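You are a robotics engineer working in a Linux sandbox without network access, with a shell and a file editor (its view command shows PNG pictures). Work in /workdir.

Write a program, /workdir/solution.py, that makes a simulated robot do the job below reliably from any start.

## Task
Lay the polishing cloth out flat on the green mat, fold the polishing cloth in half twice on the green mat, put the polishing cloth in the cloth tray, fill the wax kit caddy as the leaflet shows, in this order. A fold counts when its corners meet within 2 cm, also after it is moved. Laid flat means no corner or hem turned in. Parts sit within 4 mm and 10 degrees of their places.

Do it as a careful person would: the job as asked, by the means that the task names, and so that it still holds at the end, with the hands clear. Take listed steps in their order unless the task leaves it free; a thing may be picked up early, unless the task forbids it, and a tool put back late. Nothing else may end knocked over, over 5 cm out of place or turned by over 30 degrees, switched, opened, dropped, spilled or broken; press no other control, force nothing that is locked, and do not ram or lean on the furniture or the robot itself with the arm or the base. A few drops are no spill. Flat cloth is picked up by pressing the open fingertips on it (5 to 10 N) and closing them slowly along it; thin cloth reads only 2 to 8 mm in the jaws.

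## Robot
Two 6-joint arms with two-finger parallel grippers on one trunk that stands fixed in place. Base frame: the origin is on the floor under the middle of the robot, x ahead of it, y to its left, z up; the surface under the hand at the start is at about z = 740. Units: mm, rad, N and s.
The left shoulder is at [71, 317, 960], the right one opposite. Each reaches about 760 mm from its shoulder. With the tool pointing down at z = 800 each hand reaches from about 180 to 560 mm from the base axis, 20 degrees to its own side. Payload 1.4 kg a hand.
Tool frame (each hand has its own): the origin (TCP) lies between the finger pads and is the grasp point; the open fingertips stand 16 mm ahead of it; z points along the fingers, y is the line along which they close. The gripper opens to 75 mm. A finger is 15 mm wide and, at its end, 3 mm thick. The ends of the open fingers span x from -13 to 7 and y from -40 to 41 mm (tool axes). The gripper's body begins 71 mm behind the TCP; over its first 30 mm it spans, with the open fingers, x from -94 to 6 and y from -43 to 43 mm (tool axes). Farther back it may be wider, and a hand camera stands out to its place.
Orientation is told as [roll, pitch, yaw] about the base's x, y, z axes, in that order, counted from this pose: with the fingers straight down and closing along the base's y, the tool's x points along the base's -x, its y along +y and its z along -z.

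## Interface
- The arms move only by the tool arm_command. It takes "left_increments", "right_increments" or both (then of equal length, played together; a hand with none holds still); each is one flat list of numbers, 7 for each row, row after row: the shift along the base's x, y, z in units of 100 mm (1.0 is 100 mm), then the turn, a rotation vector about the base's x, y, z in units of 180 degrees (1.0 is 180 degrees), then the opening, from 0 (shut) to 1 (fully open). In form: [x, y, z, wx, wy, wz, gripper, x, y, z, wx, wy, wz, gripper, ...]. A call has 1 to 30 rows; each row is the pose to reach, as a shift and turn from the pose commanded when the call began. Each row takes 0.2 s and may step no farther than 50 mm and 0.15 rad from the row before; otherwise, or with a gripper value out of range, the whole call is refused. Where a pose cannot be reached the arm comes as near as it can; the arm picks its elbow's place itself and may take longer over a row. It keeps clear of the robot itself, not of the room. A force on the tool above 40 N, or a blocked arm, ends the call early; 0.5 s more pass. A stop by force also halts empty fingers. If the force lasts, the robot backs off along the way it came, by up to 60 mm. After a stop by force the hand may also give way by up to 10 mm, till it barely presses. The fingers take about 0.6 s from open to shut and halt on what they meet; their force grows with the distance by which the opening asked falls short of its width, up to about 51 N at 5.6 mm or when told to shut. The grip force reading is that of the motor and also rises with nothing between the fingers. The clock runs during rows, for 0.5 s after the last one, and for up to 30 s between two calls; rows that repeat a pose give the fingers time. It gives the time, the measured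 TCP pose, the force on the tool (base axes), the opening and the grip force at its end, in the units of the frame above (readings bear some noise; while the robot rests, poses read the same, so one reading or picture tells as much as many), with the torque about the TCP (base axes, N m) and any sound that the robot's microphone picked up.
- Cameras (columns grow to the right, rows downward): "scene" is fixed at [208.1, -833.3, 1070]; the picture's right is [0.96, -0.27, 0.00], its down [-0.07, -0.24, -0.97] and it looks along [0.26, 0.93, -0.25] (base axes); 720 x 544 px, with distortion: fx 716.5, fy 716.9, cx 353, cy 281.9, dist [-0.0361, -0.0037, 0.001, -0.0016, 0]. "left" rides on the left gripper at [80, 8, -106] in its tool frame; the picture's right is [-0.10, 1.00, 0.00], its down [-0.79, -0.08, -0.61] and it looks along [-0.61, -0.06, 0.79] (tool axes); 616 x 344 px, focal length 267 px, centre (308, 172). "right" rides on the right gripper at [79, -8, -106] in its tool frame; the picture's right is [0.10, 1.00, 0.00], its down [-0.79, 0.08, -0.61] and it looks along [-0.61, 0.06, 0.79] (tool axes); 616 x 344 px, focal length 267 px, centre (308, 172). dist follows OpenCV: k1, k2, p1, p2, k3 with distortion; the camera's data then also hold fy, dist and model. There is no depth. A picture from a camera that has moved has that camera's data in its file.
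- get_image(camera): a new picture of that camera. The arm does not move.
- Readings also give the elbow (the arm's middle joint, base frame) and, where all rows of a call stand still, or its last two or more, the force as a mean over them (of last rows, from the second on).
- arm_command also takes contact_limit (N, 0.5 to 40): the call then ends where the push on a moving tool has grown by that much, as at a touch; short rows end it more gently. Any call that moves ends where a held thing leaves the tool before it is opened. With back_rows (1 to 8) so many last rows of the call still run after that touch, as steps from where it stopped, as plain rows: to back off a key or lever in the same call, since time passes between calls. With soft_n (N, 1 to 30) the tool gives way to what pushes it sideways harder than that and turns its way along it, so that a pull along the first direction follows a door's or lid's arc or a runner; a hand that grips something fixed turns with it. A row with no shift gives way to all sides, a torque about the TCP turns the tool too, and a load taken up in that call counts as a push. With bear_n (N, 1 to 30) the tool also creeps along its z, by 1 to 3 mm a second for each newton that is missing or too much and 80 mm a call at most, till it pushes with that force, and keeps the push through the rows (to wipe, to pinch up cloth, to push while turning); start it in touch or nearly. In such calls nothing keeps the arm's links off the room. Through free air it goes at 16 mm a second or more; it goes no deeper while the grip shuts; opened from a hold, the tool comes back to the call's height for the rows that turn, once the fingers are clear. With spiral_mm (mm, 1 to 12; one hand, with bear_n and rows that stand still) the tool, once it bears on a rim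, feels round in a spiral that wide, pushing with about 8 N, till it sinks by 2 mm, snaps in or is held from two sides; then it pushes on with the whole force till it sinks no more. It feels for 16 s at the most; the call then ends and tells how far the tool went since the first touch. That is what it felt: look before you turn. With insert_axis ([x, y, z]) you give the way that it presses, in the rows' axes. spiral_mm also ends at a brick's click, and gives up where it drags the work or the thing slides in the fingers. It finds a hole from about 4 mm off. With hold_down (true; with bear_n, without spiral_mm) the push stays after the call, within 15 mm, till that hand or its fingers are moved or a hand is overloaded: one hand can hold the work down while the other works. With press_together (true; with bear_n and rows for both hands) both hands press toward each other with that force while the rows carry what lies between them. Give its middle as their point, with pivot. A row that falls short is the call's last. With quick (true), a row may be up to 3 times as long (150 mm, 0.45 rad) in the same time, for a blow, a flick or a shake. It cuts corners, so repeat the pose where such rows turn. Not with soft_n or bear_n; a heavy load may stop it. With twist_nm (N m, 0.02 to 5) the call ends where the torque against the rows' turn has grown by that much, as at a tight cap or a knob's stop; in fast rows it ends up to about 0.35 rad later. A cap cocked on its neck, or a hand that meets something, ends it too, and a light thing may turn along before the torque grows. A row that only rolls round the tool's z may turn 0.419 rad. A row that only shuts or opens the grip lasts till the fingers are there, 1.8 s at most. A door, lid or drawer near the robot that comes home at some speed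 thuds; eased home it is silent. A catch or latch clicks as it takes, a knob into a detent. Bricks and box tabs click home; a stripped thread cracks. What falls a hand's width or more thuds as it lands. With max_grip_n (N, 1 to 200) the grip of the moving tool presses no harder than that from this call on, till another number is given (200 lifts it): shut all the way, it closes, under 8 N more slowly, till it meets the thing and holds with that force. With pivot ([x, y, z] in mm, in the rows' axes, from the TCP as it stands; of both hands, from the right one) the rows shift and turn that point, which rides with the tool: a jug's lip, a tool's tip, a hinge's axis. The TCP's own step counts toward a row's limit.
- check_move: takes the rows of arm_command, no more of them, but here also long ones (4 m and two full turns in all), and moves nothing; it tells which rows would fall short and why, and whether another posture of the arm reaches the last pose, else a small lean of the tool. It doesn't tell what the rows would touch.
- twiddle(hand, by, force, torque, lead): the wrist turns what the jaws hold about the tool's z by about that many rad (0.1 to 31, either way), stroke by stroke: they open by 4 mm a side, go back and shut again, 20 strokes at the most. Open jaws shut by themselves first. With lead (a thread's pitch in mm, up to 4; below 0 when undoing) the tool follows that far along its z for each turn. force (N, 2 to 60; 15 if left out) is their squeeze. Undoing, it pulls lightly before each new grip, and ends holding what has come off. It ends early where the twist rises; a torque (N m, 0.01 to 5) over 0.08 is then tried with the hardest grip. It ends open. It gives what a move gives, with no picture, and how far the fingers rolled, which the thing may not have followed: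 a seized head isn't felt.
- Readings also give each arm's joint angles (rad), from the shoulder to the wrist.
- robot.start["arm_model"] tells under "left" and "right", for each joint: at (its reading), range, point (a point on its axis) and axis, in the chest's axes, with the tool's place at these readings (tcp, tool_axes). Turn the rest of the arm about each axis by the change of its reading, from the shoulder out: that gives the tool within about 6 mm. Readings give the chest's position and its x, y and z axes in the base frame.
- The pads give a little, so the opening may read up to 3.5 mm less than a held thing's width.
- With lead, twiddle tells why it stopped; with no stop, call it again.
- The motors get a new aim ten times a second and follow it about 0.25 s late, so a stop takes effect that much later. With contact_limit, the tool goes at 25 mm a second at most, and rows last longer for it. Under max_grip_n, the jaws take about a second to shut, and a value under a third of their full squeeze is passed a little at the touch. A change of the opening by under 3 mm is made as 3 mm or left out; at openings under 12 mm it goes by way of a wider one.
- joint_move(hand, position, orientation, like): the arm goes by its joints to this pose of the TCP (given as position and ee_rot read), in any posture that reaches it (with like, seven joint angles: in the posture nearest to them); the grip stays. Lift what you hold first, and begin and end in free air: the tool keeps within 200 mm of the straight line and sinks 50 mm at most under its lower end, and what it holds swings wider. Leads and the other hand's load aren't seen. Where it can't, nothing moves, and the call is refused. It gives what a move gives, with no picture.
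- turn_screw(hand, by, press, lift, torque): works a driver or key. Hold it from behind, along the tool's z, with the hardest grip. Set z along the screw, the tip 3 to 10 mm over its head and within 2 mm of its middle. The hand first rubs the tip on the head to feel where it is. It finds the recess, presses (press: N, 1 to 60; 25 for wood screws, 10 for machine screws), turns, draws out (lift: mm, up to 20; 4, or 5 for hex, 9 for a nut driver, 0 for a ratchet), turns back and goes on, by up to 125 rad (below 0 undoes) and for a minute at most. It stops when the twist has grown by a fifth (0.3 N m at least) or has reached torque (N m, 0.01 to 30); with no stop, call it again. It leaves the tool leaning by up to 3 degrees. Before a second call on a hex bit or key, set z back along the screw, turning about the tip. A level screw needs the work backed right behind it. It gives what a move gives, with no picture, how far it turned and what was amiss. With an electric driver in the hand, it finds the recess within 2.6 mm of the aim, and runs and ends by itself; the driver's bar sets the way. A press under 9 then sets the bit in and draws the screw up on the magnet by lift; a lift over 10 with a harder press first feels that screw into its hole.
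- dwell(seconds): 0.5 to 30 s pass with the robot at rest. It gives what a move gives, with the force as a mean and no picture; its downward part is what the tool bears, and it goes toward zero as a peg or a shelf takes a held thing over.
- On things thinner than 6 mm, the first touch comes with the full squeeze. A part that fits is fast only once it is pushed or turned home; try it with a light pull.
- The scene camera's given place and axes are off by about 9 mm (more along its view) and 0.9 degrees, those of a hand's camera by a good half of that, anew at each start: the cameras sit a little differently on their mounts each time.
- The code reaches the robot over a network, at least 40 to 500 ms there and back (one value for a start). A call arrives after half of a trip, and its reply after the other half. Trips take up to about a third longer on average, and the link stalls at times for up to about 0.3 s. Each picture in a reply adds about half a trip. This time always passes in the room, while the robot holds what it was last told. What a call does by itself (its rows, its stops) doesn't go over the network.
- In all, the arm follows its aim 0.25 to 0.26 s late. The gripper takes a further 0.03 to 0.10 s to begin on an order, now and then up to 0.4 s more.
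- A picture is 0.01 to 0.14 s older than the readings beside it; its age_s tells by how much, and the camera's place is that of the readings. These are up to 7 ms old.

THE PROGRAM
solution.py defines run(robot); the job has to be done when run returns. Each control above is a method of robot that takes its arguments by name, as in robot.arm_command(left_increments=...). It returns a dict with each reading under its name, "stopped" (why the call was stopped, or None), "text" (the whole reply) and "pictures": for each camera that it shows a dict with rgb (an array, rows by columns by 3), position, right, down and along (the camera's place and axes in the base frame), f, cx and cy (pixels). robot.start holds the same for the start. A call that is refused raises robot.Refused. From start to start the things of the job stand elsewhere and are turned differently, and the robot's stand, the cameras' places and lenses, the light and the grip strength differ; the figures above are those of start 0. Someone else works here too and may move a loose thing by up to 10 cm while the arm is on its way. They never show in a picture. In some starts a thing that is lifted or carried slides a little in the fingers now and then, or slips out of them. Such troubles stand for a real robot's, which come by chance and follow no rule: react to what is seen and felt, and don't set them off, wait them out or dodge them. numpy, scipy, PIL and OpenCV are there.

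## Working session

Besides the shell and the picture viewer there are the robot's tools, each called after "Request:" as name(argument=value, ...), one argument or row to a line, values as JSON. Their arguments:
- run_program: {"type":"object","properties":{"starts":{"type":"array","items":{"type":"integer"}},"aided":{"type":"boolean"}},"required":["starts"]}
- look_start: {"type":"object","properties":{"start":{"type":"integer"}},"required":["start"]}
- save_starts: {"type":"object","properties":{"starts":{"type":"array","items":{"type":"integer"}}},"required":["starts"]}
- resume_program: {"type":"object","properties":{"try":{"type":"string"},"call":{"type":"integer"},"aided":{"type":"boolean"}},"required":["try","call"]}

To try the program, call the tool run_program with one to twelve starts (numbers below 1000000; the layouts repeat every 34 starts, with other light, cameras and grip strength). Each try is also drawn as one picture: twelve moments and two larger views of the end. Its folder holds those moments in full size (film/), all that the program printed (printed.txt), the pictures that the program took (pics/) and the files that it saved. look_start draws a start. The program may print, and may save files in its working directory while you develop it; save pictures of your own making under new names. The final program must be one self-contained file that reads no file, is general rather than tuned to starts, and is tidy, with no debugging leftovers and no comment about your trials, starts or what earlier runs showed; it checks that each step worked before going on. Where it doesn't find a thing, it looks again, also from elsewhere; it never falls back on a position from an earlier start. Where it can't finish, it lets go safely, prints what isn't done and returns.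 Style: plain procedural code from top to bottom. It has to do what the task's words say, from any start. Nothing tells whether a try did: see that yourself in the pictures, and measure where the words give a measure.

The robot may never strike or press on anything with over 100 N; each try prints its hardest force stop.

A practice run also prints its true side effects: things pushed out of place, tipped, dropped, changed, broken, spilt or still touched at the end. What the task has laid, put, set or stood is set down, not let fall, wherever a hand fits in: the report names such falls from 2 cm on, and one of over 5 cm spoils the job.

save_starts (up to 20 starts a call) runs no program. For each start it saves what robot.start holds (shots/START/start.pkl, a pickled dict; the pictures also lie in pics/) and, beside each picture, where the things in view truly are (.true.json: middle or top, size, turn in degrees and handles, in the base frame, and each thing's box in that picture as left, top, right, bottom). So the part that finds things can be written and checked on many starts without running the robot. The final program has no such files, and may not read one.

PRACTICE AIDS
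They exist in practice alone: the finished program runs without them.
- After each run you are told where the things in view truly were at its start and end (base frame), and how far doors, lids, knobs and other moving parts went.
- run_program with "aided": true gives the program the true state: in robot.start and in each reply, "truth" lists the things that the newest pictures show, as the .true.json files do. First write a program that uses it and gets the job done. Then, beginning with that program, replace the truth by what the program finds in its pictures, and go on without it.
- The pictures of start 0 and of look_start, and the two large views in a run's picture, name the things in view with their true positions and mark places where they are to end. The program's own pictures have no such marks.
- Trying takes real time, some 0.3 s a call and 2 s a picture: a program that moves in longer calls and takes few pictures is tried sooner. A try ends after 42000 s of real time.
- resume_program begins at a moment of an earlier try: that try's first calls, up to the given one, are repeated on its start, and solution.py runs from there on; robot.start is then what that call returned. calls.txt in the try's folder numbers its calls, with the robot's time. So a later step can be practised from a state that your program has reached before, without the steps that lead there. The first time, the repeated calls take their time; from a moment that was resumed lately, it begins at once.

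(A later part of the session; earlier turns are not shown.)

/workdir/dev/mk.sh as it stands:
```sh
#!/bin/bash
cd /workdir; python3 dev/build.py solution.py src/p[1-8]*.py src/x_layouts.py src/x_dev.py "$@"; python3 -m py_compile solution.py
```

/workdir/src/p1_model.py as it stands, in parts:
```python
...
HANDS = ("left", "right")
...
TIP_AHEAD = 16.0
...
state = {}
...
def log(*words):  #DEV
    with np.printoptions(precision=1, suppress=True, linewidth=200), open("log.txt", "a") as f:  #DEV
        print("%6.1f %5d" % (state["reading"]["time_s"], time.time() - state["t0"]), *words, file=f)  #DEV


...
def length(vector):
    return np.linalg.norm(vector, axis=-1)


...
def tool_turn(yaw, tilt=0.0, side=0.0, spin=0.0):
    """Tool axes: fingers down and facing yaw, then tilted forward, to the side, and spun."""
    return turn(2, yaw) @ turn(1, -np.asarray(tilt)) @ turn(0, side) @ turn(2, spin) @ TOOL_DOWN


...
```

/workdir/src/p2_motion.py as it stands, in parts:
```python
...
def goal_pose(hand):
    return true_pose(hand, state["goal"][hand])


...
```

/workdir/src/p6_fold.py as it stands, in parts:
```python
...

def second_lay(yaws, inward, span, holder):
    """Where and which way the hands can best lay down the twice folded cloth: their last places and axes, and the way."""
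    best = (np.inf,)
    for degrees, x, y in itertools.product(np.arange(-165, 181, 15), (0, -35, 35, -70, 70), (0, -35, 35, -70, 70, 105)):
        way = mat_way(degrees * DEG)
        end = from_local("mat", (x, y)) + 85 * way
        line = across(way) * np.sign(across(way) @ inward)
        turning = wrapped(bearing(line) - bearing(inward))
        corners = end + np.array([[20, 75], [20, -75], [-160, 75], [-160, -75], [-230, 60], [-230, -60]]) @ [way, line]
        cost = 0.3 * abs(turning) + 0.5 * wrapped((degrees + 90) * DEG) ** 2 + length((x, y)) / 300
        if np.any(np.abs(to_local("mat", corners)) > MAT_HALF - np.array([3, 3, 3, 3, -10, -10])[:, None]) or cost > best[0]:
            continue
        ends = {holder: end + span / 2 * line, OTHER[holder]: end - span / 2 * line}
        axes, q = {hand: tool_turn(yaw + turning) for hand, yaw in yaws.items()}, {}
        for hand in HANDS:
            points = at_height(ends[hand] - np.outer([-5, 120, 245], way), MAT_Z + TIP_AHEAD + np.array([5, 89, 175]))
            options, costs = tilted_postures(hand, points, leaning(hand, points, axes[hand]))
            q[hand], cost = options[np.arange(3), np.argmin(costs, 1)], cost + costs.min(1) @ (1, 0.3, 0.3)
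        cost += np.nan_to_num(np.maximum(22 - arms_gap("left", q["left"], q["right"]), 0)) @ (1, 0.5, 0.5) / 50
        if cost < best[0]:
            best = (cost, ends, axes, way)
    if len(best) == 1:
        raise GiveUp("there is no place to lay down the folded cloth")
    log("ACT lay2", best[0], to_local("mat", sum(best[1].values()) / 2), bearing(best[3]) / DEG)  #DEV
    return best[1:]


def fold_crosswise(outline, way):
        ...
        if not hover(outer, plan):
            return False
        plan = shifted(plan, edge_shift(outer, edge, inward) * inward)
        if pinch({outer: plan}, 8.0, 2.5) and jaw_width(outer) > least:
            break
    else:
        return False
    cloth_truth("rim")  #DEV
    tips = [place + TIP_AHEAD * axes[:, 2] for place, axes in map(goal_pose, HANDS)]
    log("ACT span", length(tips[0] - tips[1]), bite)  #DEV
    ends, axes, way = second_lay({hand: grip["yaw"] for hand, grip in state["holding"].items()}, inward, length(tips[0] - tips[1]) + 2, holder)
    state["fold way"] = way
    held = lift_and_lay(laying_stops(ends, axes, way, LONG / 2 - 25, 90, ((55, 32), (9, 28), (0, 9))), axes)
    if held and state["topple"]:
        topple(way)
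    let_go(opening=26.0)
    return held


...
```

```bash
cd /workdir; python3 - <<'E'
p='src/p6_fold.py'; s=open(p).read()
s=s.replace('def second_lay(yaws, inward, span, holder):','def second_lay(plans, inward, span, holder):')
s=s.replace('{hand: tool_turn(yaw + turning) for hand, yaw in yaws.items()}','{hand: tool_turn(plan["yaw"] + turning, plan["tilt"]) for hand, plan in plans.items()}')
s=s.replace('''    tips = [place + TIP_AHEAD * axes[:, 2] for place, axes in map(goal_pose, HANDS)]
    log("ACT span", length(tips[0] - tips[1]), bite)  #DEV
    ends, axes, way = second_lay({hand: grip["yaw"] for hand, grip in state["holding"].items()}, inward, length(tips[0] - tips[1]) + 2, holder)
''','''    log("ACT span", length(goal_pose("left")[0] - goal_pose("right")[0]), bite)  #DEV
    ends, axes, way = second_lay(plans, inward, length(goal_pose("left")[0] - goal_pose("right")[0]) + 1, holder)
''')
open(p,'w').write(s)
E
dev/mk.sh dev/e17.py; cd dev; time ONLY=pull,fold1,fold2,stow python3 t8.py 0 1 2 8 11 22 | cut -c1-400
```

```text
0 [440. 100.] ['plan 9s'] sim 149 cpu 17 
    [ACT brush,[[-61.0,157.0],[-61.0,-157.0]],,[(0,0),(60,0)]] V2
    [ACT strip,1.0]
    [ACT fold,0.4,[0.0,-26.9],-140.0] V2
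    [ACT fold2,right,0.9,[(l,0,40,-28),(r,0,40,32)]]
    [ACT stage,8,np.int64(45),17]
    [ACT span,133.3,17]
    [ACT lay2,0.7,[25.1,-60.1],-45.0] GAP13 GAP12 V2
    [ACT stow,30,24,-52.3] V2
1 [ 490. -200.] ['plan 15s'] sim 146 cpu 29 
    [ACT brush,[[-61.0,157.0],[-61.0,-157.0]],,[(30,0),(0,0)]] V2
    [ACT strip,1.4]
    [ACT fold,0.6,[-20.0,18.3],154.0] V2
    [ACT fold2,left,1.2,[(l,0,333,40),(r,0,333,-20)]]
    [ACT stage,25,np.int64(55),17]
    [ACT span,132.1,17]
    [ACT lay2,1.0,[-108.6,-42.5],-150.0] V2
    [ACT stow,30,24,81.7] V2
2 [340. 150.] ['plan 39s'] sim 147 cpu 47 
    [ACT brush,[[162.0,157.0],[162.0,-157.0]],,[(119,0),(135,-12)]] V2
    [ACT strip,2.5]
    [ACT fold,0.7,[40.0,-26.9],140.0] V2
    [ACT fold2,left,1.4,[(l,0,319,24),(r,-7,132,40)]]
    [ACT stage,50,np.int64(65),17]
    [ACT span,132.8,17]
    [ACT lay2,0.8,[-25.1,-60.1],-135.0] V2
    [ACT stow,30,24,52.4] V2
8 [ 490. -100.] ['plan 9s'] sim 149 cpu 19 
    [ACT brush,[[-61.0,157.0],[-61.0,-157.0]],,[(-30,0),(14,0)]] V2
    [ACT strip,1.3]
    [ACT fold,0.8,[0.0,26.9],140.0] V2
    [ACT fold2,left,1.1,[(l,0,320,40),(r,0,140,24)]]
    [ACT stage,50,np.int64(65),17]
    [ACT span,132.1,17]
    [ACT lay2,0.7,[-95.1,-60.1],-135.0] V2
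    [ACT stow,42,10,65.6] V2
11 [390. 100.] ['plan 16s'] sim 153 cpu 24 
    [ACT brush,[[-49.0,157.0],[-49.0,-157.0]],,[(-60,0),(74,0)]] V2
    [ACT strip,1.2]
    [ACT fold,0.3,[0.0,-26.9],140.0] V2
    [ACT fold2,left,1.0,[(l,0,319,28),(r,0,319,-32)]]
    [ACT stage,25,np.int64(55),17]
    [ACT span,132.4,17]
    [ACT lay2,0.8,[-73.6,-42.5],-150.0] V2
    [ACT stow,30,24,75.9] V2
22 [440. 250.] ['plan 17s', ('stow', False)] sim 126 cpu 29 
    [ACT brush,[[-61.0,157.0],[-61.0,-157.0]],,[(30,0),(60,8)]] V2
    [ACT strip,2.1]
    [ACT fold,0.6,[20.0,-18.3],-154.0] V2
    [ACT fold2,right,1.5,[(l,0,26,-20),(r,0,26,40)]]
    [ACT stage,25,np.int64(55),17]
    [ACT span,132.1,17]
    [ACT lay2,1.2,[73.6,-42.5],-30.0] V2 V2
real	1m35.135s
user	2m42.770s
sys	0m3.340s
```

Request:
run_program(
  starts=[0,1,2,4,5,8,9,11,13,17,22,26],
  aided=true,
)

```text
start 0: the program ran to its end; ended at 462 s after 275 calls; force stops 0; side effects: none; picture: runs/021_start0/film.png
truly, at the start (base frame, mm): polishing cloth middle [389.0, 99.0, 767.0], its own corners [[392.0, 162.0, 744.0], [471.0, 117.0, 750.0], [313.0, 26.0, 744.0], [366.0, 171.0, 752.0]], 24% lying open; green mat top [440.0, 100.0, 743.0], turned -90.0 degrees; tray top [440.0, -255.0, 744.0], turned -90.0 degrees; wax kit caddy middle [607.0, 544.0, 755.0], turned 47.0 degrees; polish bottle middle [419.0, 408.0, 797.0], turned 140.0 degrees; glass rinse bottle middle [284.0, 472.0, 795.0], turned 106.0 degrees; tire gel bottle middle [330.0, 388.0, 790.0], turned 35.0 degrees; detailing brush middle [695.0, 348.0, 806.0], turned -95.0 degrees; car wax tin middle [353.0, 685.0, 763.0], turned -129.0 degrees; buffing pad middle [408.0, 509.0, 767.0], turned -121.0 degrees; waxing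 pad middle [514.0, 367.0, 767.0], turned -111.0 degrees; cloth tray middle [440.0, -255.0, 754.0], turned -90.0 degrees
truly, at the end (base frame, mm): polishing cloth middle [532.0, 88.0, 747.0], its own corners [[527.0, 257.0, 747.0], [486.0, -81.0, 764.0], [570.0, -69.0, 744.0], [592.0, 266.0, 744.0]], 48% lying open; green mat top [440.0, 100.0, 743.0], turned -90.0 degrees; tray top [440.0, -255.0, 744.0], turned -90.0 degrees; wax kit caddy middle [607.0, 544.0, 755.0], turned 47.0 degrees; polish bottle middle [419.0, 408.0, 797.0], turned 140.0 degrees; glass rinse bottle middle [284.0, 472.0, 795.0], turned 106.0 degrees; tire gel bottle middle [330.0, 388.0, 790.0], turned 35.0 degrees; detailing brush middle [695.0, 348.0, 806.0], turned -95.0 degrees; car wax tin middle [353.0, 685.0, 763.0], turned -129.0 degrees; buffing pad middle [408.0, 509.0, 767.0], turned -121.0 degrees; waxing pad middle [514.0, 367.0, 767.0], turned -111.0 degrees; leaflet middle [780.0, 79.0, 873.0], turned -78.0 degrees; drying block middle [695.0, 348.0, 755.0], turned -95.0 degrees; cloth tray middle [440.0, -255.0, 754.0], turned -90.0 degrees

start 1: the program ran to its end; ended at 553 s after 271 calls; force stops 0; side effects: none; picture: runs/021_start1/film.png
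truly, at the start (base frame, mm): polishing cloth middle [450.0, -166.0, 762.0], its own corners [[504.0, -107.0, 744.0], [541.0, -196.0, 750.0], [363.0, -160.0, 744.0], [467.0, -101.0, 745.0]], 25% lying open; green mat top [490.0, -200.0, 743.0], turned -90.0 degrees; tray top [490.0, -555.0, 744.0], turned -90.0 degrees; wax kit caddy middle [592.0, 177.0, 755.0], turned -96.0 degrees; polish bottle middle [457.0, 300.0, 797.0], turned -69.0 degrees; glass rinse bottle middle [369.0, 351.0, 795.0], turned 49.0 degrees; tire gel bottle middle [722.0, 157.0, 790.0], turned -87.0 degrees; detailing brush middle [722.0, 75.0, 806.0], turned -99.0 degrees; car wax tin middle [411.0, 77.0, 763.0], turned -35.0 degrees; buffing pad middle [435.0, 218.0, 767.0], turned 82.0 degrees; waxing pad middle [362.0, 187.0, 767.0], turned -89.0 degrees; cloth tray middle [490.0, -555.0, 754.0], turned -90.0 degrees
truly, at the end (base frame, mm): polishing cloth middle [526.0, -175.0, 748.0], its own corners [[667.0, -337.0, 745.0], [604.0, 15.0, 744.0], [324.0, -73.0, 744.0], [592.0, -302.0, 754.0]], 69% lying open; green mat top [490.0, -200.0, 743.0], turned -90.0 degrees; tray top [490.0, -555.0, 744.0], turned -90.0 degrees; wax kit caddy middle [592.0, 177.0, 755.0], turned -96.0 degrees; polish bottle middle [457.0, 300.0, 797.0], turned -69.0 degrees; glass rinse bottle middle [369.0, 351.0, 795.0], turned 49.0 degrees; tire gel bottle middle [722.0, 157.0, 790.0], turned -87.0 degrees; detailing brush middle [722.0, 75.0, 806.0], turned -99.0 degrees; car wax tin middle [411.0, 77.0, 763.0], turned -35.0 degrees; buffing pad middle [435.0, 218.0, 767.0], turned 82.0 degrees; waxing pad middle [362.0, 187.0, 767.0], turned -89.0 degrees

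start 2: the program ran to its end; ended at 439 s after 221 calls; force stops 0; side effects: none; picture: runs/021_start2/film.png
truly, at the start (base frame, mm): polishing cloth middle [360.0, 182.0, 764.0], its own corners [[393.0, 230.0, 744.0], [458.0, 163.0, 760.0], [283.0, 141.0, 744.0], [343.0, 256.0, 744.0]], 27% lying open; green mat top [340.0, 150.0, 743.0], turned -90.0 degrees; tray top [340.0, -205.0, 744.0], turned -90.0 degrees; wax kit caddy middle [515.0, 562.0, 755.0], turned -155.0 degrees; polish bottle middle [380.0, 406.0, 797.0], turned 110.0 degrees; glass rinse bottle middle [315.0, 476.0, 795.0], turned -69.0 degrees; tire gel bottle middle [331.0, 599.0, 790.0], turned -42.0 degrees; detailing brush middle [576.0, 393.0, 806.0], turned -101.0 degrees; car wax tin middle [240.0, 410.0, 763.0], turned -86.0 degrees; buffing pad middle [251.0, 607.0, 767.0], turned 155.0 degrees; waxing pad middle [205.0, 516.0, 767.0], turned -77.0 degrees; cloth tray middle [340.0, -205.0, 754.0], turned -90.0 degrees; leaflet middle [665.0, 89.0, 873.0], turned -93.0 degrees
truly, at the end (base frame, mm): polishing cloth middle [501.0, 174.0, 763.0], its own corners [[466.0, 290.0, 752.0], [451.0, -2.0, 754.0], [482.0, 219.0, 748.0], [409.0, 242.0, 763.0]], 30% lying open; green mat top [340.0, 150.0, 743.0], turned -90.0 degrees; tray top [340.0, -205.0, 744.0], turned -90.0 degrees; wax kit caddy middle [515.0, 562.0, 755.0], turned -155.0 degrees; polish bottle middle [380.0, 406.0, 797.0], turned 110.0 degrees; glass rinse bottle middle [315.0, 476.0, 795.0], turned -69.0 degrees; tire gel bottle middle [331.0, 599.0, 790.0], turned -42.0 degrees; detailing brush middle [595.0, 405.0, 802.0], turned -108.0 degrees; car wax tin middle [240.0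, 410.0, 763.0], turned -86.0 degrees; buffing pad middle [251.0, 607.0, 767.0], turned 155.0 degrees; waxing pad middle [205.0, 516.0, 767.0], turned -77.0 degrees; leaflet middle [665.0, 89.0, 873.0], turned -93.0 degrees; drying block middle [576.0, 393.0, 755.0], turned -101.0 degrees; cloth tray middle [340.0, -205.0, 754.0], turned -90.0 degrees

start 4: the program ran to its end; ended at 464 s after 209 calls; force stops 0; side effects: none; picture: runs/021_start4/film.png
truly, at the start (base frame, mm): polishing cloth middle [337.0, -153.0, 762.0], its own corners [[360.0, -83.0, 744.0], [425.0, -150.0, 751.0], [248.0, -175.0, 744.0], [312.0, -76.0, 744.0]], 24% lying open; green mat top [390.0, -100.0, 743.0], turned -90.0 degrees; tray top [390.0, -455.0, 744.0], turned -90.0 degrees; wax kit caddy middle [534.0, 318.0, 755.0], turned 103.0 degrees; polish bottle middle [380.0, 207.0, 797.0], turned 167.0 degrees; glass rinse bottle middle [318.0, 456.0, 795.0], turned 12.0 degrees; tire gel bottle middle [479.0, 145.0, 790.0], turned 3.0 degrees; detailing brush middle [617.0, 118.0, 806.0], turned -89.0 degrees; car wax tin middle [289.0, 181.0, 763.0], turned -95.0 degrees; buffing pad middle [256.0, 255.0, 767.0], turned 77.0 degrees; waxing pad middle [261.0, 346.0, 767.0], turned -127.0 degrees; drying block middle [617.0, 118.0, 755.0], turned -89.0 degrees; cloth tray middle [390.0, -455.0, 754.0], turned -90.0 degrees
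truly, at the end (base frame, mm): polishing cloth middle [521.0, -116.0, 757.0], its own corners [[477.0, 103.0, 748.0], [518.0, -210.0, 755.0], [537.0, -319.0, 741.0], [488.0, -173.0, 756.0]], 29% lying open; green mat top [390.0, -100.0, 743.0], turned -90.0 degrees; tray top [390.0, -455.0, 744.0], turned -90.0 degrees; wax kit caddy middle [534.0, 318.0, 755.0], turned 103.0 degrees; polish bottle middle [380.0, 207.0, 797.0], turned 167.0 degrees; glass rinse bottle middle [318.0, 456.0, 795.0], turned 12.0 degrees; tire gel bottle middle [483.0, 148.0, 790.0], turned 8.0 degrees; detailing brush middle [617.0, 118.0, 806.0], turned -89.0 degrees; car wax tin middle [289.0, 181.0, 763.0], turned -95.0 degrees; buffing pad middle [256.0, 255.0, 767.0], turned 77.0 degrees; waxing pad middle [261.0, 346.0, 767.0], turned -127.0 degrees; leaflet middle [781.0, -82.0, 873.0], turned -90.0 degrees; cloth tray middle [390.0, -455.0, 754.0], turned -90.0 degrees; drying block middle [617.0, 118.0, 755.0], turned -89.0 degrees

start 5: the program ran to its end; ended at 472 s after 286 calls; force stops 0; side effects: none; picture: runs/021_start5/film.png
truly, at the start (base frame, mm): polishing cloth middle [392.0, 108.0, 764.0], its own corners [[403.0, 176.0, 746.0], [485.0, 132.0, 750.0], [333.0, 54.0, 744.0], [378.0, 186.0, 746.0]], 26% lying open; green mat top [390.0, 100.0, 743.0], turned -90.0 degrees; tray top [390.0, -255.0, 744.0], turned -90.0 degrees; wax kit caddy middle [490.0, 491.0, 755.0], turned -90.0 degrees; polish bottle middle [371.0, 427.0, 797.0], turned -96.0 degrees; glass rinse bottle middle [369.0, 361.0, 795.0], turned 114.0 degrees; tire gel bottle middle [314.0, 484.0, 790.0], turned -84.0 degrees; detailing brush middle [652.0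, 375.0, 806.0], turned -98.0 degrees; car wax tin middle [276.0, 388.0, 763.0], turned 148.0 degrees; buffing pad middle [371.0, 590.0, 767.0], turned 158.0 degrees; waxing pad middle [286.0, 560.0, 767.0], turned -135.0 degrees; cloth tray middle [390.0, -255.0, 754.0], turned -90.0 degrees
truly, at the end (base frame, mm): polishing cloth middle [416.0, 92.0, 747.0], its own corners [[537.0, -90.0, 749.0], [532.0, 265.0, 744.0], [411.0, 273.0, 745.0], [247.0, -43.0, 744.0]], 75% lying open; green mat top [390.0, 100.0, 743.0], turned -90.0 degrees; tray top [390.0, -255.0, 744.0], turned -90.0 degrees; wax kit caddy middle [490.0, 491.0, 755.0], turned -90.0 degrees; glass rinse bottle middle [369.0, 361.0, 795.0], turned 114.0 degrees; tire gel bottle middle [314.0, 484.0, 790.0], turned -84.0 degrees; detailing brush middle [652.0, 375.0, 806.0], turned -98.0 degrees; car wax tin middle [276.0, 388.0, 763.0], turned 148.0 degrees; waxing pad middle [286.0, 560.0, 767.0], turned -135.0 degrees; drying block middle [652.0, 375.0, 755.0], turned -98.0 degrees; leaflet middle [788.0, 84.0, 873.0], turned -88.0 degrees; cloth tray middle [390.0, -255.0, 754.0], turned -90.0 degrees

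start 8: the program ran to its end; ended at 608 s after 284 calls; force stops 1, the hardest at 40 N; side effects: none; picture: runs/021_start8/film.png
truly, at the start (base frame, mm): polishing cloth middle [479.0, -138.0, 761.0], its own corners [[527.0, -86.0, 744.0], [574.0, -161.0, 752.0], [399.0, -151.0, 744.0], [495.0, -60.0, 744.0]], 28% lying open; green mat top [490.0, -100.0, 743.0], turned -90.0 degrees; tray top [490.0, -455.0, 744.0], turned -90.0 degrees; wax kit caddy middle [583.0, 339.0, 755.0], turned 77.0 degrees; polish bottle middle [435.0, 174.0, 797.0], turned -22.0 degrees; glass rinse bottle middle [376.0, 352.0, 795.0], turned -85.0 degrees; tire gel bottle middle [454.0, 421.0, 790.0], turned -177.0 degrees; detailing brush middle [727.0, 34.0, 806.0], turned -101.0 degrees; car wax tin middle [344.0, 203.0, 763.0], turned -68.0 degrees; buffing pad middle [345.0, 420.0, 767.0], turned 81.0 degrees; waxing pad middle [626.0, 159.0, 767.0], turned -121.0 degrees
truly, at the end (base frame, mm): polishing cloth middle [506.0, -64.0, 746.0], its own corners [[657.0, -218.0, 744.0], [574.0, 127.0, 745.0], [382.0, 83.0, 758.0], [518.0, -230.0, 748.0]], 65% lying open; green mat top [490.0, -100.0, 743.0], turned -90.0 degrees; tray top [490.0, -455.0, 744.0], turned -90.0 degrees; wax kit caddy middle [583.0, 339.0, 755.0], turned 77.0 degrees; polish bottle middle [384.0, 168.0, 760.0], turned -82.0 degrees; glass rinse bottle middle [376.0, 352.0, 795.0], turned -85.0 degrees; tire gel bottle middle [454.0, 421.0, 790.0], turned -177.0 degrees; detailing brush middle [727.0, 34.0, 806.0], turned -101.0 degrees; car wax tin middle [339.0, 206.0, 763.0], turned -67.0 degrees; buffing pad middle [345.0, 420.0, 767.0], turned 81.0 degrees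; waxing pad middle [626.0, 159.0, 767.0], turned -121.0 degrees; drying block middle [727.0, 34.0, 755.0], turned -101.0 degrees

start 9: the program ran to its end; ended at 499 s after 257 calls; force stops 0; side effects: none; picture: runs/021_start9/film.png
truly, at the start (base frame, mm): polishing cloth middle [438.0, 32.0, 762.0], its own corners [[487.0, 84.0, 744.0], [531.0, 5.0, 750.0], [352.0, 22.0, 744.0], [467.0, 112.0, 745.0]], 28% lying open; green mat top [440.0, 0.0, 743.0], turned -90.0 degrees; tray top [440.0, -355.0, 744.0], turned -90.0 degrees; wax kit caddy middle [600.0, 385.0, 755.0], turned 9.0 degrees; polish bottle middle [639.0, 75.0, 797.0], turned -17.0 degrees; glass rinse bottle middle [409.0, 434.0, 795.0], turned -153.0 degrees; tire gel bottle middle [395.0, 374.0, 790.0], turned -83.0 degrees; detailing brush middle [589.0, 256.0, 806.0], turned -91.0 degrees; car wax tin middle [407.0, 282.0, 763.0], turned -174.0 degrees; buffing pad middle [359.0, 531.0, 767.0], turned -110.0 degrees; waxing pad middle [321.0, 321.0, 767.0], turned 113.0 degrees; drying block middle [589.0, 256.0, 755.0], turned -91.0 degrees; cloth tray middle [440.0, -355.0, 754.0], turned -90.0 degrees
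truly, at the end (base frame, mm): polishing cloth middle [466.0, 4.0, 748.0], its own corners [[388.0, 172.0, 744.0], [385.0, -145.0, 744.0], [590.0, -162.0, 749.0], [559.0, 182.0, 748.0]], 59% lying open; green mat top [440.0, 0.0, 743.0], turned -90.0 degrees; tray top [436.0, -358.0, 744.0], turned -90.0 degrees; wax kit caddy middle [600.0, 385.0, 755.0], turned 9.0 degrees; polish bottle middle [639.0, 75.0, 797.0], turned -17.0 degrees; glass rinse bottle middle [409.0, 434.0, 795.0], turned -153.0 degrees; tire gel bottle middle [395.0, 374.0, 790.0], turned -83.0 degrees; detailing brush middle [589.0, 256.0, 806.0], turned -91.0 degrees; car wax tin middle [407.0, 282.0, 763.0], turned -174.0 degrees; buffing pad middle [359.0, 531.0, 767.0], turned -110.0 degrees; waxing pad middle [321.0, 321.0, 767.0], turned 113.0 degrees; cloth tray middle [436.0, -358.0, 754.0], turned -90.0 degrees; leaflet middle [816.0, -16.0, 873.0], turned -99.0 degrees

start 11: the program ran to its end; ended at 388 s after 178 calls; force stops 0; side effects: none; picture: runs/021_start11/film.png
truly, at the start (base frame, mm): polishing cloth middle [399.0, 140.0, 761.0], its own corners [[448.0, 189.0, 744.0], [494.0, 111.0, 754.0], [309.0, 128.0, 744.0], [421.0, 206.0, 755.0]], 28% lying open; green mat top [390.0, 100.0, 743.0], turned -90.0 degrees; tray top [390.0, -255.0, 744.0], turned -90.0 degrees; wax kit caddy middle [564.0, 542.0, 755.0], turned 125.0 degrees; polish bottle middle [287.0, 448.0, 797.0], turned -11.0 degrees; glass rinse bottle middle [485.0, 368.0, 795.0], turned 6.0 degrees; tire gel bottle middle [326.0, 585.0, 790.0], turned -135.0 degrees; detailing brush middle [624.0, 311.0, 806.0], turned -63.0 degrees; car wax tin middle [255.0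, 365.0, 763.0], turned 3.0 degrees; buffing pad middle [357.0, 509.0, 767.0], turned 172.0 degrees; waxing pad middle [397.0, 376.0, 767.0], turned 150.0 degrees; cloth tray middle [390.0, -255.0, 754.0], turned -90.0 degrees; drying block middle [624.0, 311.0, 755.0], turned -63.0 degrees
truly, at the end (base frame, mm): polishing cloth middle [495.0, 105.0, 752.0], its own corners [[465.0, -121.0, 750.0], [491.0, 204.0, 759.0], [466.0, 337.0, 748.0], [573.0, 27.0, 744.0]], 35% lying open; green mat top [390.0, 100.0, 743.0], turned -90.0 degrees; tray top [390.0, -255.0, 744.0], turned -90.0 degrees; wax kit caddy middle [564.0, 542.0, 755.0], turned 125.0 degrees; polish bottle middle [287.0, 448.0, 797.0], turned -11.0 degrees; glass rinse bottle middle [486.0, 367.0, 795.0], turned 11.0 degrees; tire gel bottle middle [326.0, 585.0, 790.0], turned -135.0 degrees; detailing brush middle [624.0, 311.0, 806.0], turned -63.0 degrees; car wax tin middle [255.0, 365.0, 763.0], turned 3.0 degrees; buffing pad middle [357.0, 509.0, 767.0], turned 172.0 degrees; waxing pad middle [379.0, 375.0, 767.0], turned 149.0 degrees; drying block middle [624.0, 311.0, 755.0], turned -63.0 degrees; cloth tray middle [390.0, -255.0, 754.0], turned -90.0 degrees; leaflet middle [777.0, 8.0, 873.0], turned -91.0 degrees

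start 13: the program ran to its end; ended at 384 s after 194 calls; force stops 0; side effects: none; picture: runs/021_start13/film.png
truly, at the start (base frame, mm): polishing cloth middle [341.0, 65.0, 763.0], its own corners [[359.0, 125.0, 744.0], [430.0, 78.0, 750.0], [276.0, 23.0, 744.0], [317.0, 143.0, 744.0]], 26% lying open; green mat top [390.0, 150.0, 743.0], turned -90.0 degrees; tray top [390.0, -205.0, 744.0], turned -90.0 degrees; wax kit caddy middle [519.0, 603.0, 755.0], turned 67.0 degrees; polish bottle middle [352.0, 419.0, 797.0], turned -61.0 degrees; glass rinse bottle middle [362.0, 596.0, 795.0], turned -157.0 degrees; tire gel bottle middle [325.0, 708.0, 790.0], turned -68.0 degrees; detailing brush middle [671.0, 353.0, 806.0], turned -101.0 degrees; car wax tin middle [242.0, 445.0, 763.0], turned 123.0 degrees; buffing pad middle [257.0, 635.0, 767.0], turned -132.0 degrees; waxing pad middle [423.0, 413.0, 767.0], turned -173.0 degrees; cloth tray middle [390.0, -205.0, 754.0], turned -90.0 degrees
truly, at the end (base frame, mm): polishing cloth middle [477.0, 2.0, 753.0], its own corners [[544.0, -93.0, 762.0], [608.0, 117.0, 741.0], [587.0, 54.0, 763.0], [333.0, -48.0, 748.0]], 38% lying open; green mat top [390.0, 150.0, 743.0], turned -90.0 degrees; tray top [390.0, -205.0, 744.0], turned -90.0 degrees; wax kit caddy middle [519.0, 603.0, 755.0], turned 67.0 degrees; polish bottle middle [352.0, 419.0, 797.0], turned -61.0 degrees; glass rinse bottle middle [362.0, 596.0, 795.0], turned -157.0 degrees; tire gel bottle middle [325.0, 708.0, 790.0], turned -68.0 degrees; detailing brush middle [671.0, 353.0, 806.0], turned -101.0 degrees; car wax tin middle [242.0, 445.0, 763.0], turned 123.0 degrees; buffing pad middle [257.0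, 635.0, 767.0], turned -132.0 degrees; waxing pad middle [423.0, 413.0, 767.0], turned -173.0 degrees; cloth tray middle [390.0, -205.0, 754.0], turned -90.0 degrees

start 17: the program ran to its end; ended at 614 s after 297 calls; force stops 0; side effects: none; picture: runs/021_start17/film.png
truly, at the start (base frame, mm): polishing cloth middle [447.0, -37.0, 770.0], its own corners [[482.0, 27.0, 744.0], [528.0, -44.0, 751.0], [339.0, -47.0, 744.0], [471.0, 24.0, 754.0]], 21% lying open; green mat top [440.0, 0.0, 743.0], turned -90.0 degrees; tray top [440.0, -355.0, 744.0], turned -90.0 degrees; wax kit caddy middle [545.0, 350.0, 755.0], turned -94.0 degrees; polish bottle middle [381.0, 245.0, 797.0], turned 162.0 degrees; glass rinse bottle middle [327.0, 415.0, 795.0], turned 177.0 degrees; tire gel bottle middle [396.0, 434.0, 790.0], turned -7.0 degrees; detailing brush middle [713.0, 261.0, 806.0], turned -107.0 degrees; car wax tin middle [305.0, 335.0, 763.0], turned 131.0 degrees; buffing pad middle [418.0, 365.0, 767.0], turned 66.0 degrees; waxing pad middle [450.0, 518.0, 767.0], turned -145.0 degrees; cloth tray middle [440.0, -355.0, 754.0], turned -90.0 degrees
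truly, at the end (base frame, mm): polishing cloth middle [493.0, -2.0, 746.0], its own corners [[453.0, 172.0, 748.0], [409.0, -175.0, 744.0], [611.0, -175.0, 749.0], [605.0, 176.0, 746.0]], 66% lying open; green mat top [440.0, 0.0, 743.0], turned -90.0 degrees; tray top [437.0, -359.0, 744.0], turned -90.0 degrees; wax kit caddy middle [545.0, 350.0, 755.0], turned -94.0 degrees; polish bottle middle [381.0, 245.0, 797.0], turned 162.0 degrees; glass rinse bottle middle [327.0, 415.0, 795.0], turned 177.0 degrees; tire gel bottle middle [396.0, 434.0, 790.0], turned -7.0 degrees; detailing brush middle [713.0, 261.0, 806.0], turned -107.0 degrees; car wax tin middle [305.0, 335.0, 763.0], turned 131.0 degrees; buffing pad middle [418.0, 365.0, 767.0], turned 66.0 degrees; waxing pad middle [450.0, 518.0, 767.0], turned -145.0 degrees; leaflet middle [784.0, -67.0, 873.0], turned -108.0 degrees; cloth tray middle [437.0, -359.0, 754.0], turned -90.0 degrees

start 22: the program ran to its end; ended at 480 s after 274 calls; force stops 0; side effects: none; picture: runs/021_start22/film.png
truly, at the start (base frame, mm): polishing cloth middle [421.0, 269.0, 761.0], its own corners [[453.0, 328.0, 744.0], [526.0, 259.0, 755.0], [322.0, 226.0, 744.0], [386.0, 346.0, 744.0]], 25% lying open; green mat top [440.0, 250.0, 743.0], turned -90.0 degrees; tray top [440.0, -105.0, 744.0], turned -90.0 degrees; wax kit caddy middle [523.0, 600.0, 755.0], turned -84.0 degrees; polish bottle middle [328.0, 576.0, 797.0], turned 75.0 degrees; glass rinse bottle middle [366.0, 686.0, 795.0], turned -177.0 degrees; tire gel bottle middle [395.0, 537.0, 790.0], turned 39.0 degrees; detailing brush middle [674.0, 400.0, 806.0], turned -107.0 degrees; car wax tin middle [450.0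, 796.0, 763.0], turned -177.0 degrees; buffing pad middle [294.0, 656.0, 767.0], turned -65.0 degrees; waxing pad middle [328.0, 779.0, 767.0], turned 32.0 degrees; cloth tray middle [440.0, -105.0, 754.0], turned -90.0 degrees
truly, at the end (base frame, mm): polishing cloth middle [416.0, 217.0, 749.0], its own corners [[410.0, 372.0, 744.0], [367.0, 88.0, 744.0], [468.0, 14.0, 741.0], [576.0, 351.0, 751.0]], 67% lying open; green mat top [440.0, 250.0, 743.0], turned -90.0 degrees; tray top [440.0, -105.0, 744.0], turned -90.0 degrees; wax kit caddy middle [523.0, 600.0, 755.0], turned -84.0 degrees; polish bottle middle [328.0, 576.0, 797.0], turned 75.0 degrees; glass rinse bottle middle [366.0, 686.0, 795.0], turned -177.0 degrees; tire gel bottle middle [395.0, 537.0, 790.0], turned 39.0 degrees; detailing brush middle [674.0, 400.0, 806.0], turned -107.0 degrees; car wax tin middle [450.0, 796.0, 763.0], turned -177.0 degrees; buffing pad middle [294.0, 656.0, 767.0], turned -65.0 degrees; waxing pad middle [328.0, 779.0, 767.0], turned 32.0 degrees; cloth tray middle [440.0, -105.0, 754.0], turned -90.0 degrees

start 26: the program ran to its end; ended at 653 s after 337 calls; force stops 0; side effects: none; picture: runs/021_start26/film.png
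truly, at the start (base frame, mm): polishing cloth middle [388.0, -115.0, 766.0], its own corners [[379.0, -45.0, 744.0], [471.0, -80.0, 745.0], [307.0, -186.0, 744.0], [374.0, -54.0, 745.0]], 25% lying open; tray top [440.0, -405.0, 744.0], turned -90.0 degrees; wax kit caddy middle [644.0, 324.0, 755.0], turned 171.0 degrees; polish bottle middle [457.0, 211.0, 797.0], turned -174.0 degrees; glass rinse bottle middle [318.0, 467.0, 795.0], turned -76.0 degrees; tire gel bottle middle [686.0, 51.0, 790.0], turned 159.0 degrees; detailing brush middle [665.0, 170.0, 806.0], turned -105.0 degrees; car wax tin middle [433.0, 311.0, 763.0], turned 155.0 degrees; buffing pad middle [396.0, 393.0, 767.0], turned 175.0 degrees; waxing pad middle [296.0, 292.0, 767.0], turned 22.0 degrees; cloth tray middle [440.0, -405.0, 754.0], turned -90.0 degrees
truly, at the end (base frame, mm): polishing cloth middle [463.0, -49.0, 749.0], its own corners [[584.0, -224.0, 744.0], [569.0, 130.0, 747.0], [399.0, 113.0, 744.0], [387.0, -194.0, 744.0]], 68% lying open; green mat top [440.0, -50.0, 743.0], turned -90.0 degrees; tray top [440.0, -405.0, 744.0], turned -90.0 degrees; wax kit caddy middle [644.0, 324.0, 755.0], turned 171.0 degrees; polish bottle middle [457.0, 211.0, 797.0], turned -174.0 degrees; glass rinse bottle middle [318.0, 467.0, 795.0], turned -76.0 degrees; tire gel bottle middle [686.0, 51.0, 790.0], turned 159.0 degrees; detailing brush middle [665.0, 170.0, 806.0], turned -105.0 degrees; car wax tin middle [433.0, 311.0, 763.0], turned 155.0 degrees; buffing pad middle [396.0, 393.0, 767.0], turned 175.0 degrees; waxing pad middle [296.0, 292.0, 767.0], turned 22.0 degrees; leaflet middle [836.0, 9.0, 873.0], turned -89.0 degrees; cloth tray middle [440.0, -405.0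, 754.0], turned -90.0 degrees; drying block middle [665.0, 170.0, 755.0], turned -105.0 degrees
```

```bash
cd /workdir; ls; ls src dev; wc -l src/p*.py
```

```text
__pycache__
dev
pics
runs
shots
solution.py
src
start0
view
dev:
build.py
cal1.py
cal2.py
cal3.py
e0.py
e1.py
e10.py
e11.py
e12.py
e13.py
e14.py
e15.py
e16.py
e17.py
e2.py
e3.py
e4.py
e5.py
e6.py
e7.py
e8.py
e9.py
fake.py
fric.py
g1.py
g2.py
kin.py
kp.py
lg.sh
lib0.py
lib1.py
load.py
mk.sh
mkresume.py
mont.py
old
old_p5_run008.py
src_before_017
sumlog.sh
summary.py
summary2.py
t1.py
t10.py
t11.py
t12.py
t13.py
t14.py
t15.py
t2.py
t3.py
t4.py
t5.py
t6.py
t7.py
t8.py
t9.py
tips.py
v1.py
v10.py
v11.py
v12.py
v2.py
v3.py
v4.py
v5.py
v6.py
v7.py
v8.py
v9.py

src:
p1_model.py
p2_motion.py
p3_sight.py
p4_cloth_sight.py
p5_cloth.py
p6_fold.py
x_dev.py
x_layouts.py
x_resume.py
  254 src/p1_model.py
  385 src/p2_motion.py
  347 src/p3_sight.py
  126 src/p4_cloth_sight.py
  423 src/p5_cloth.py
  239 src/p6_fold.py
 1774 total
```

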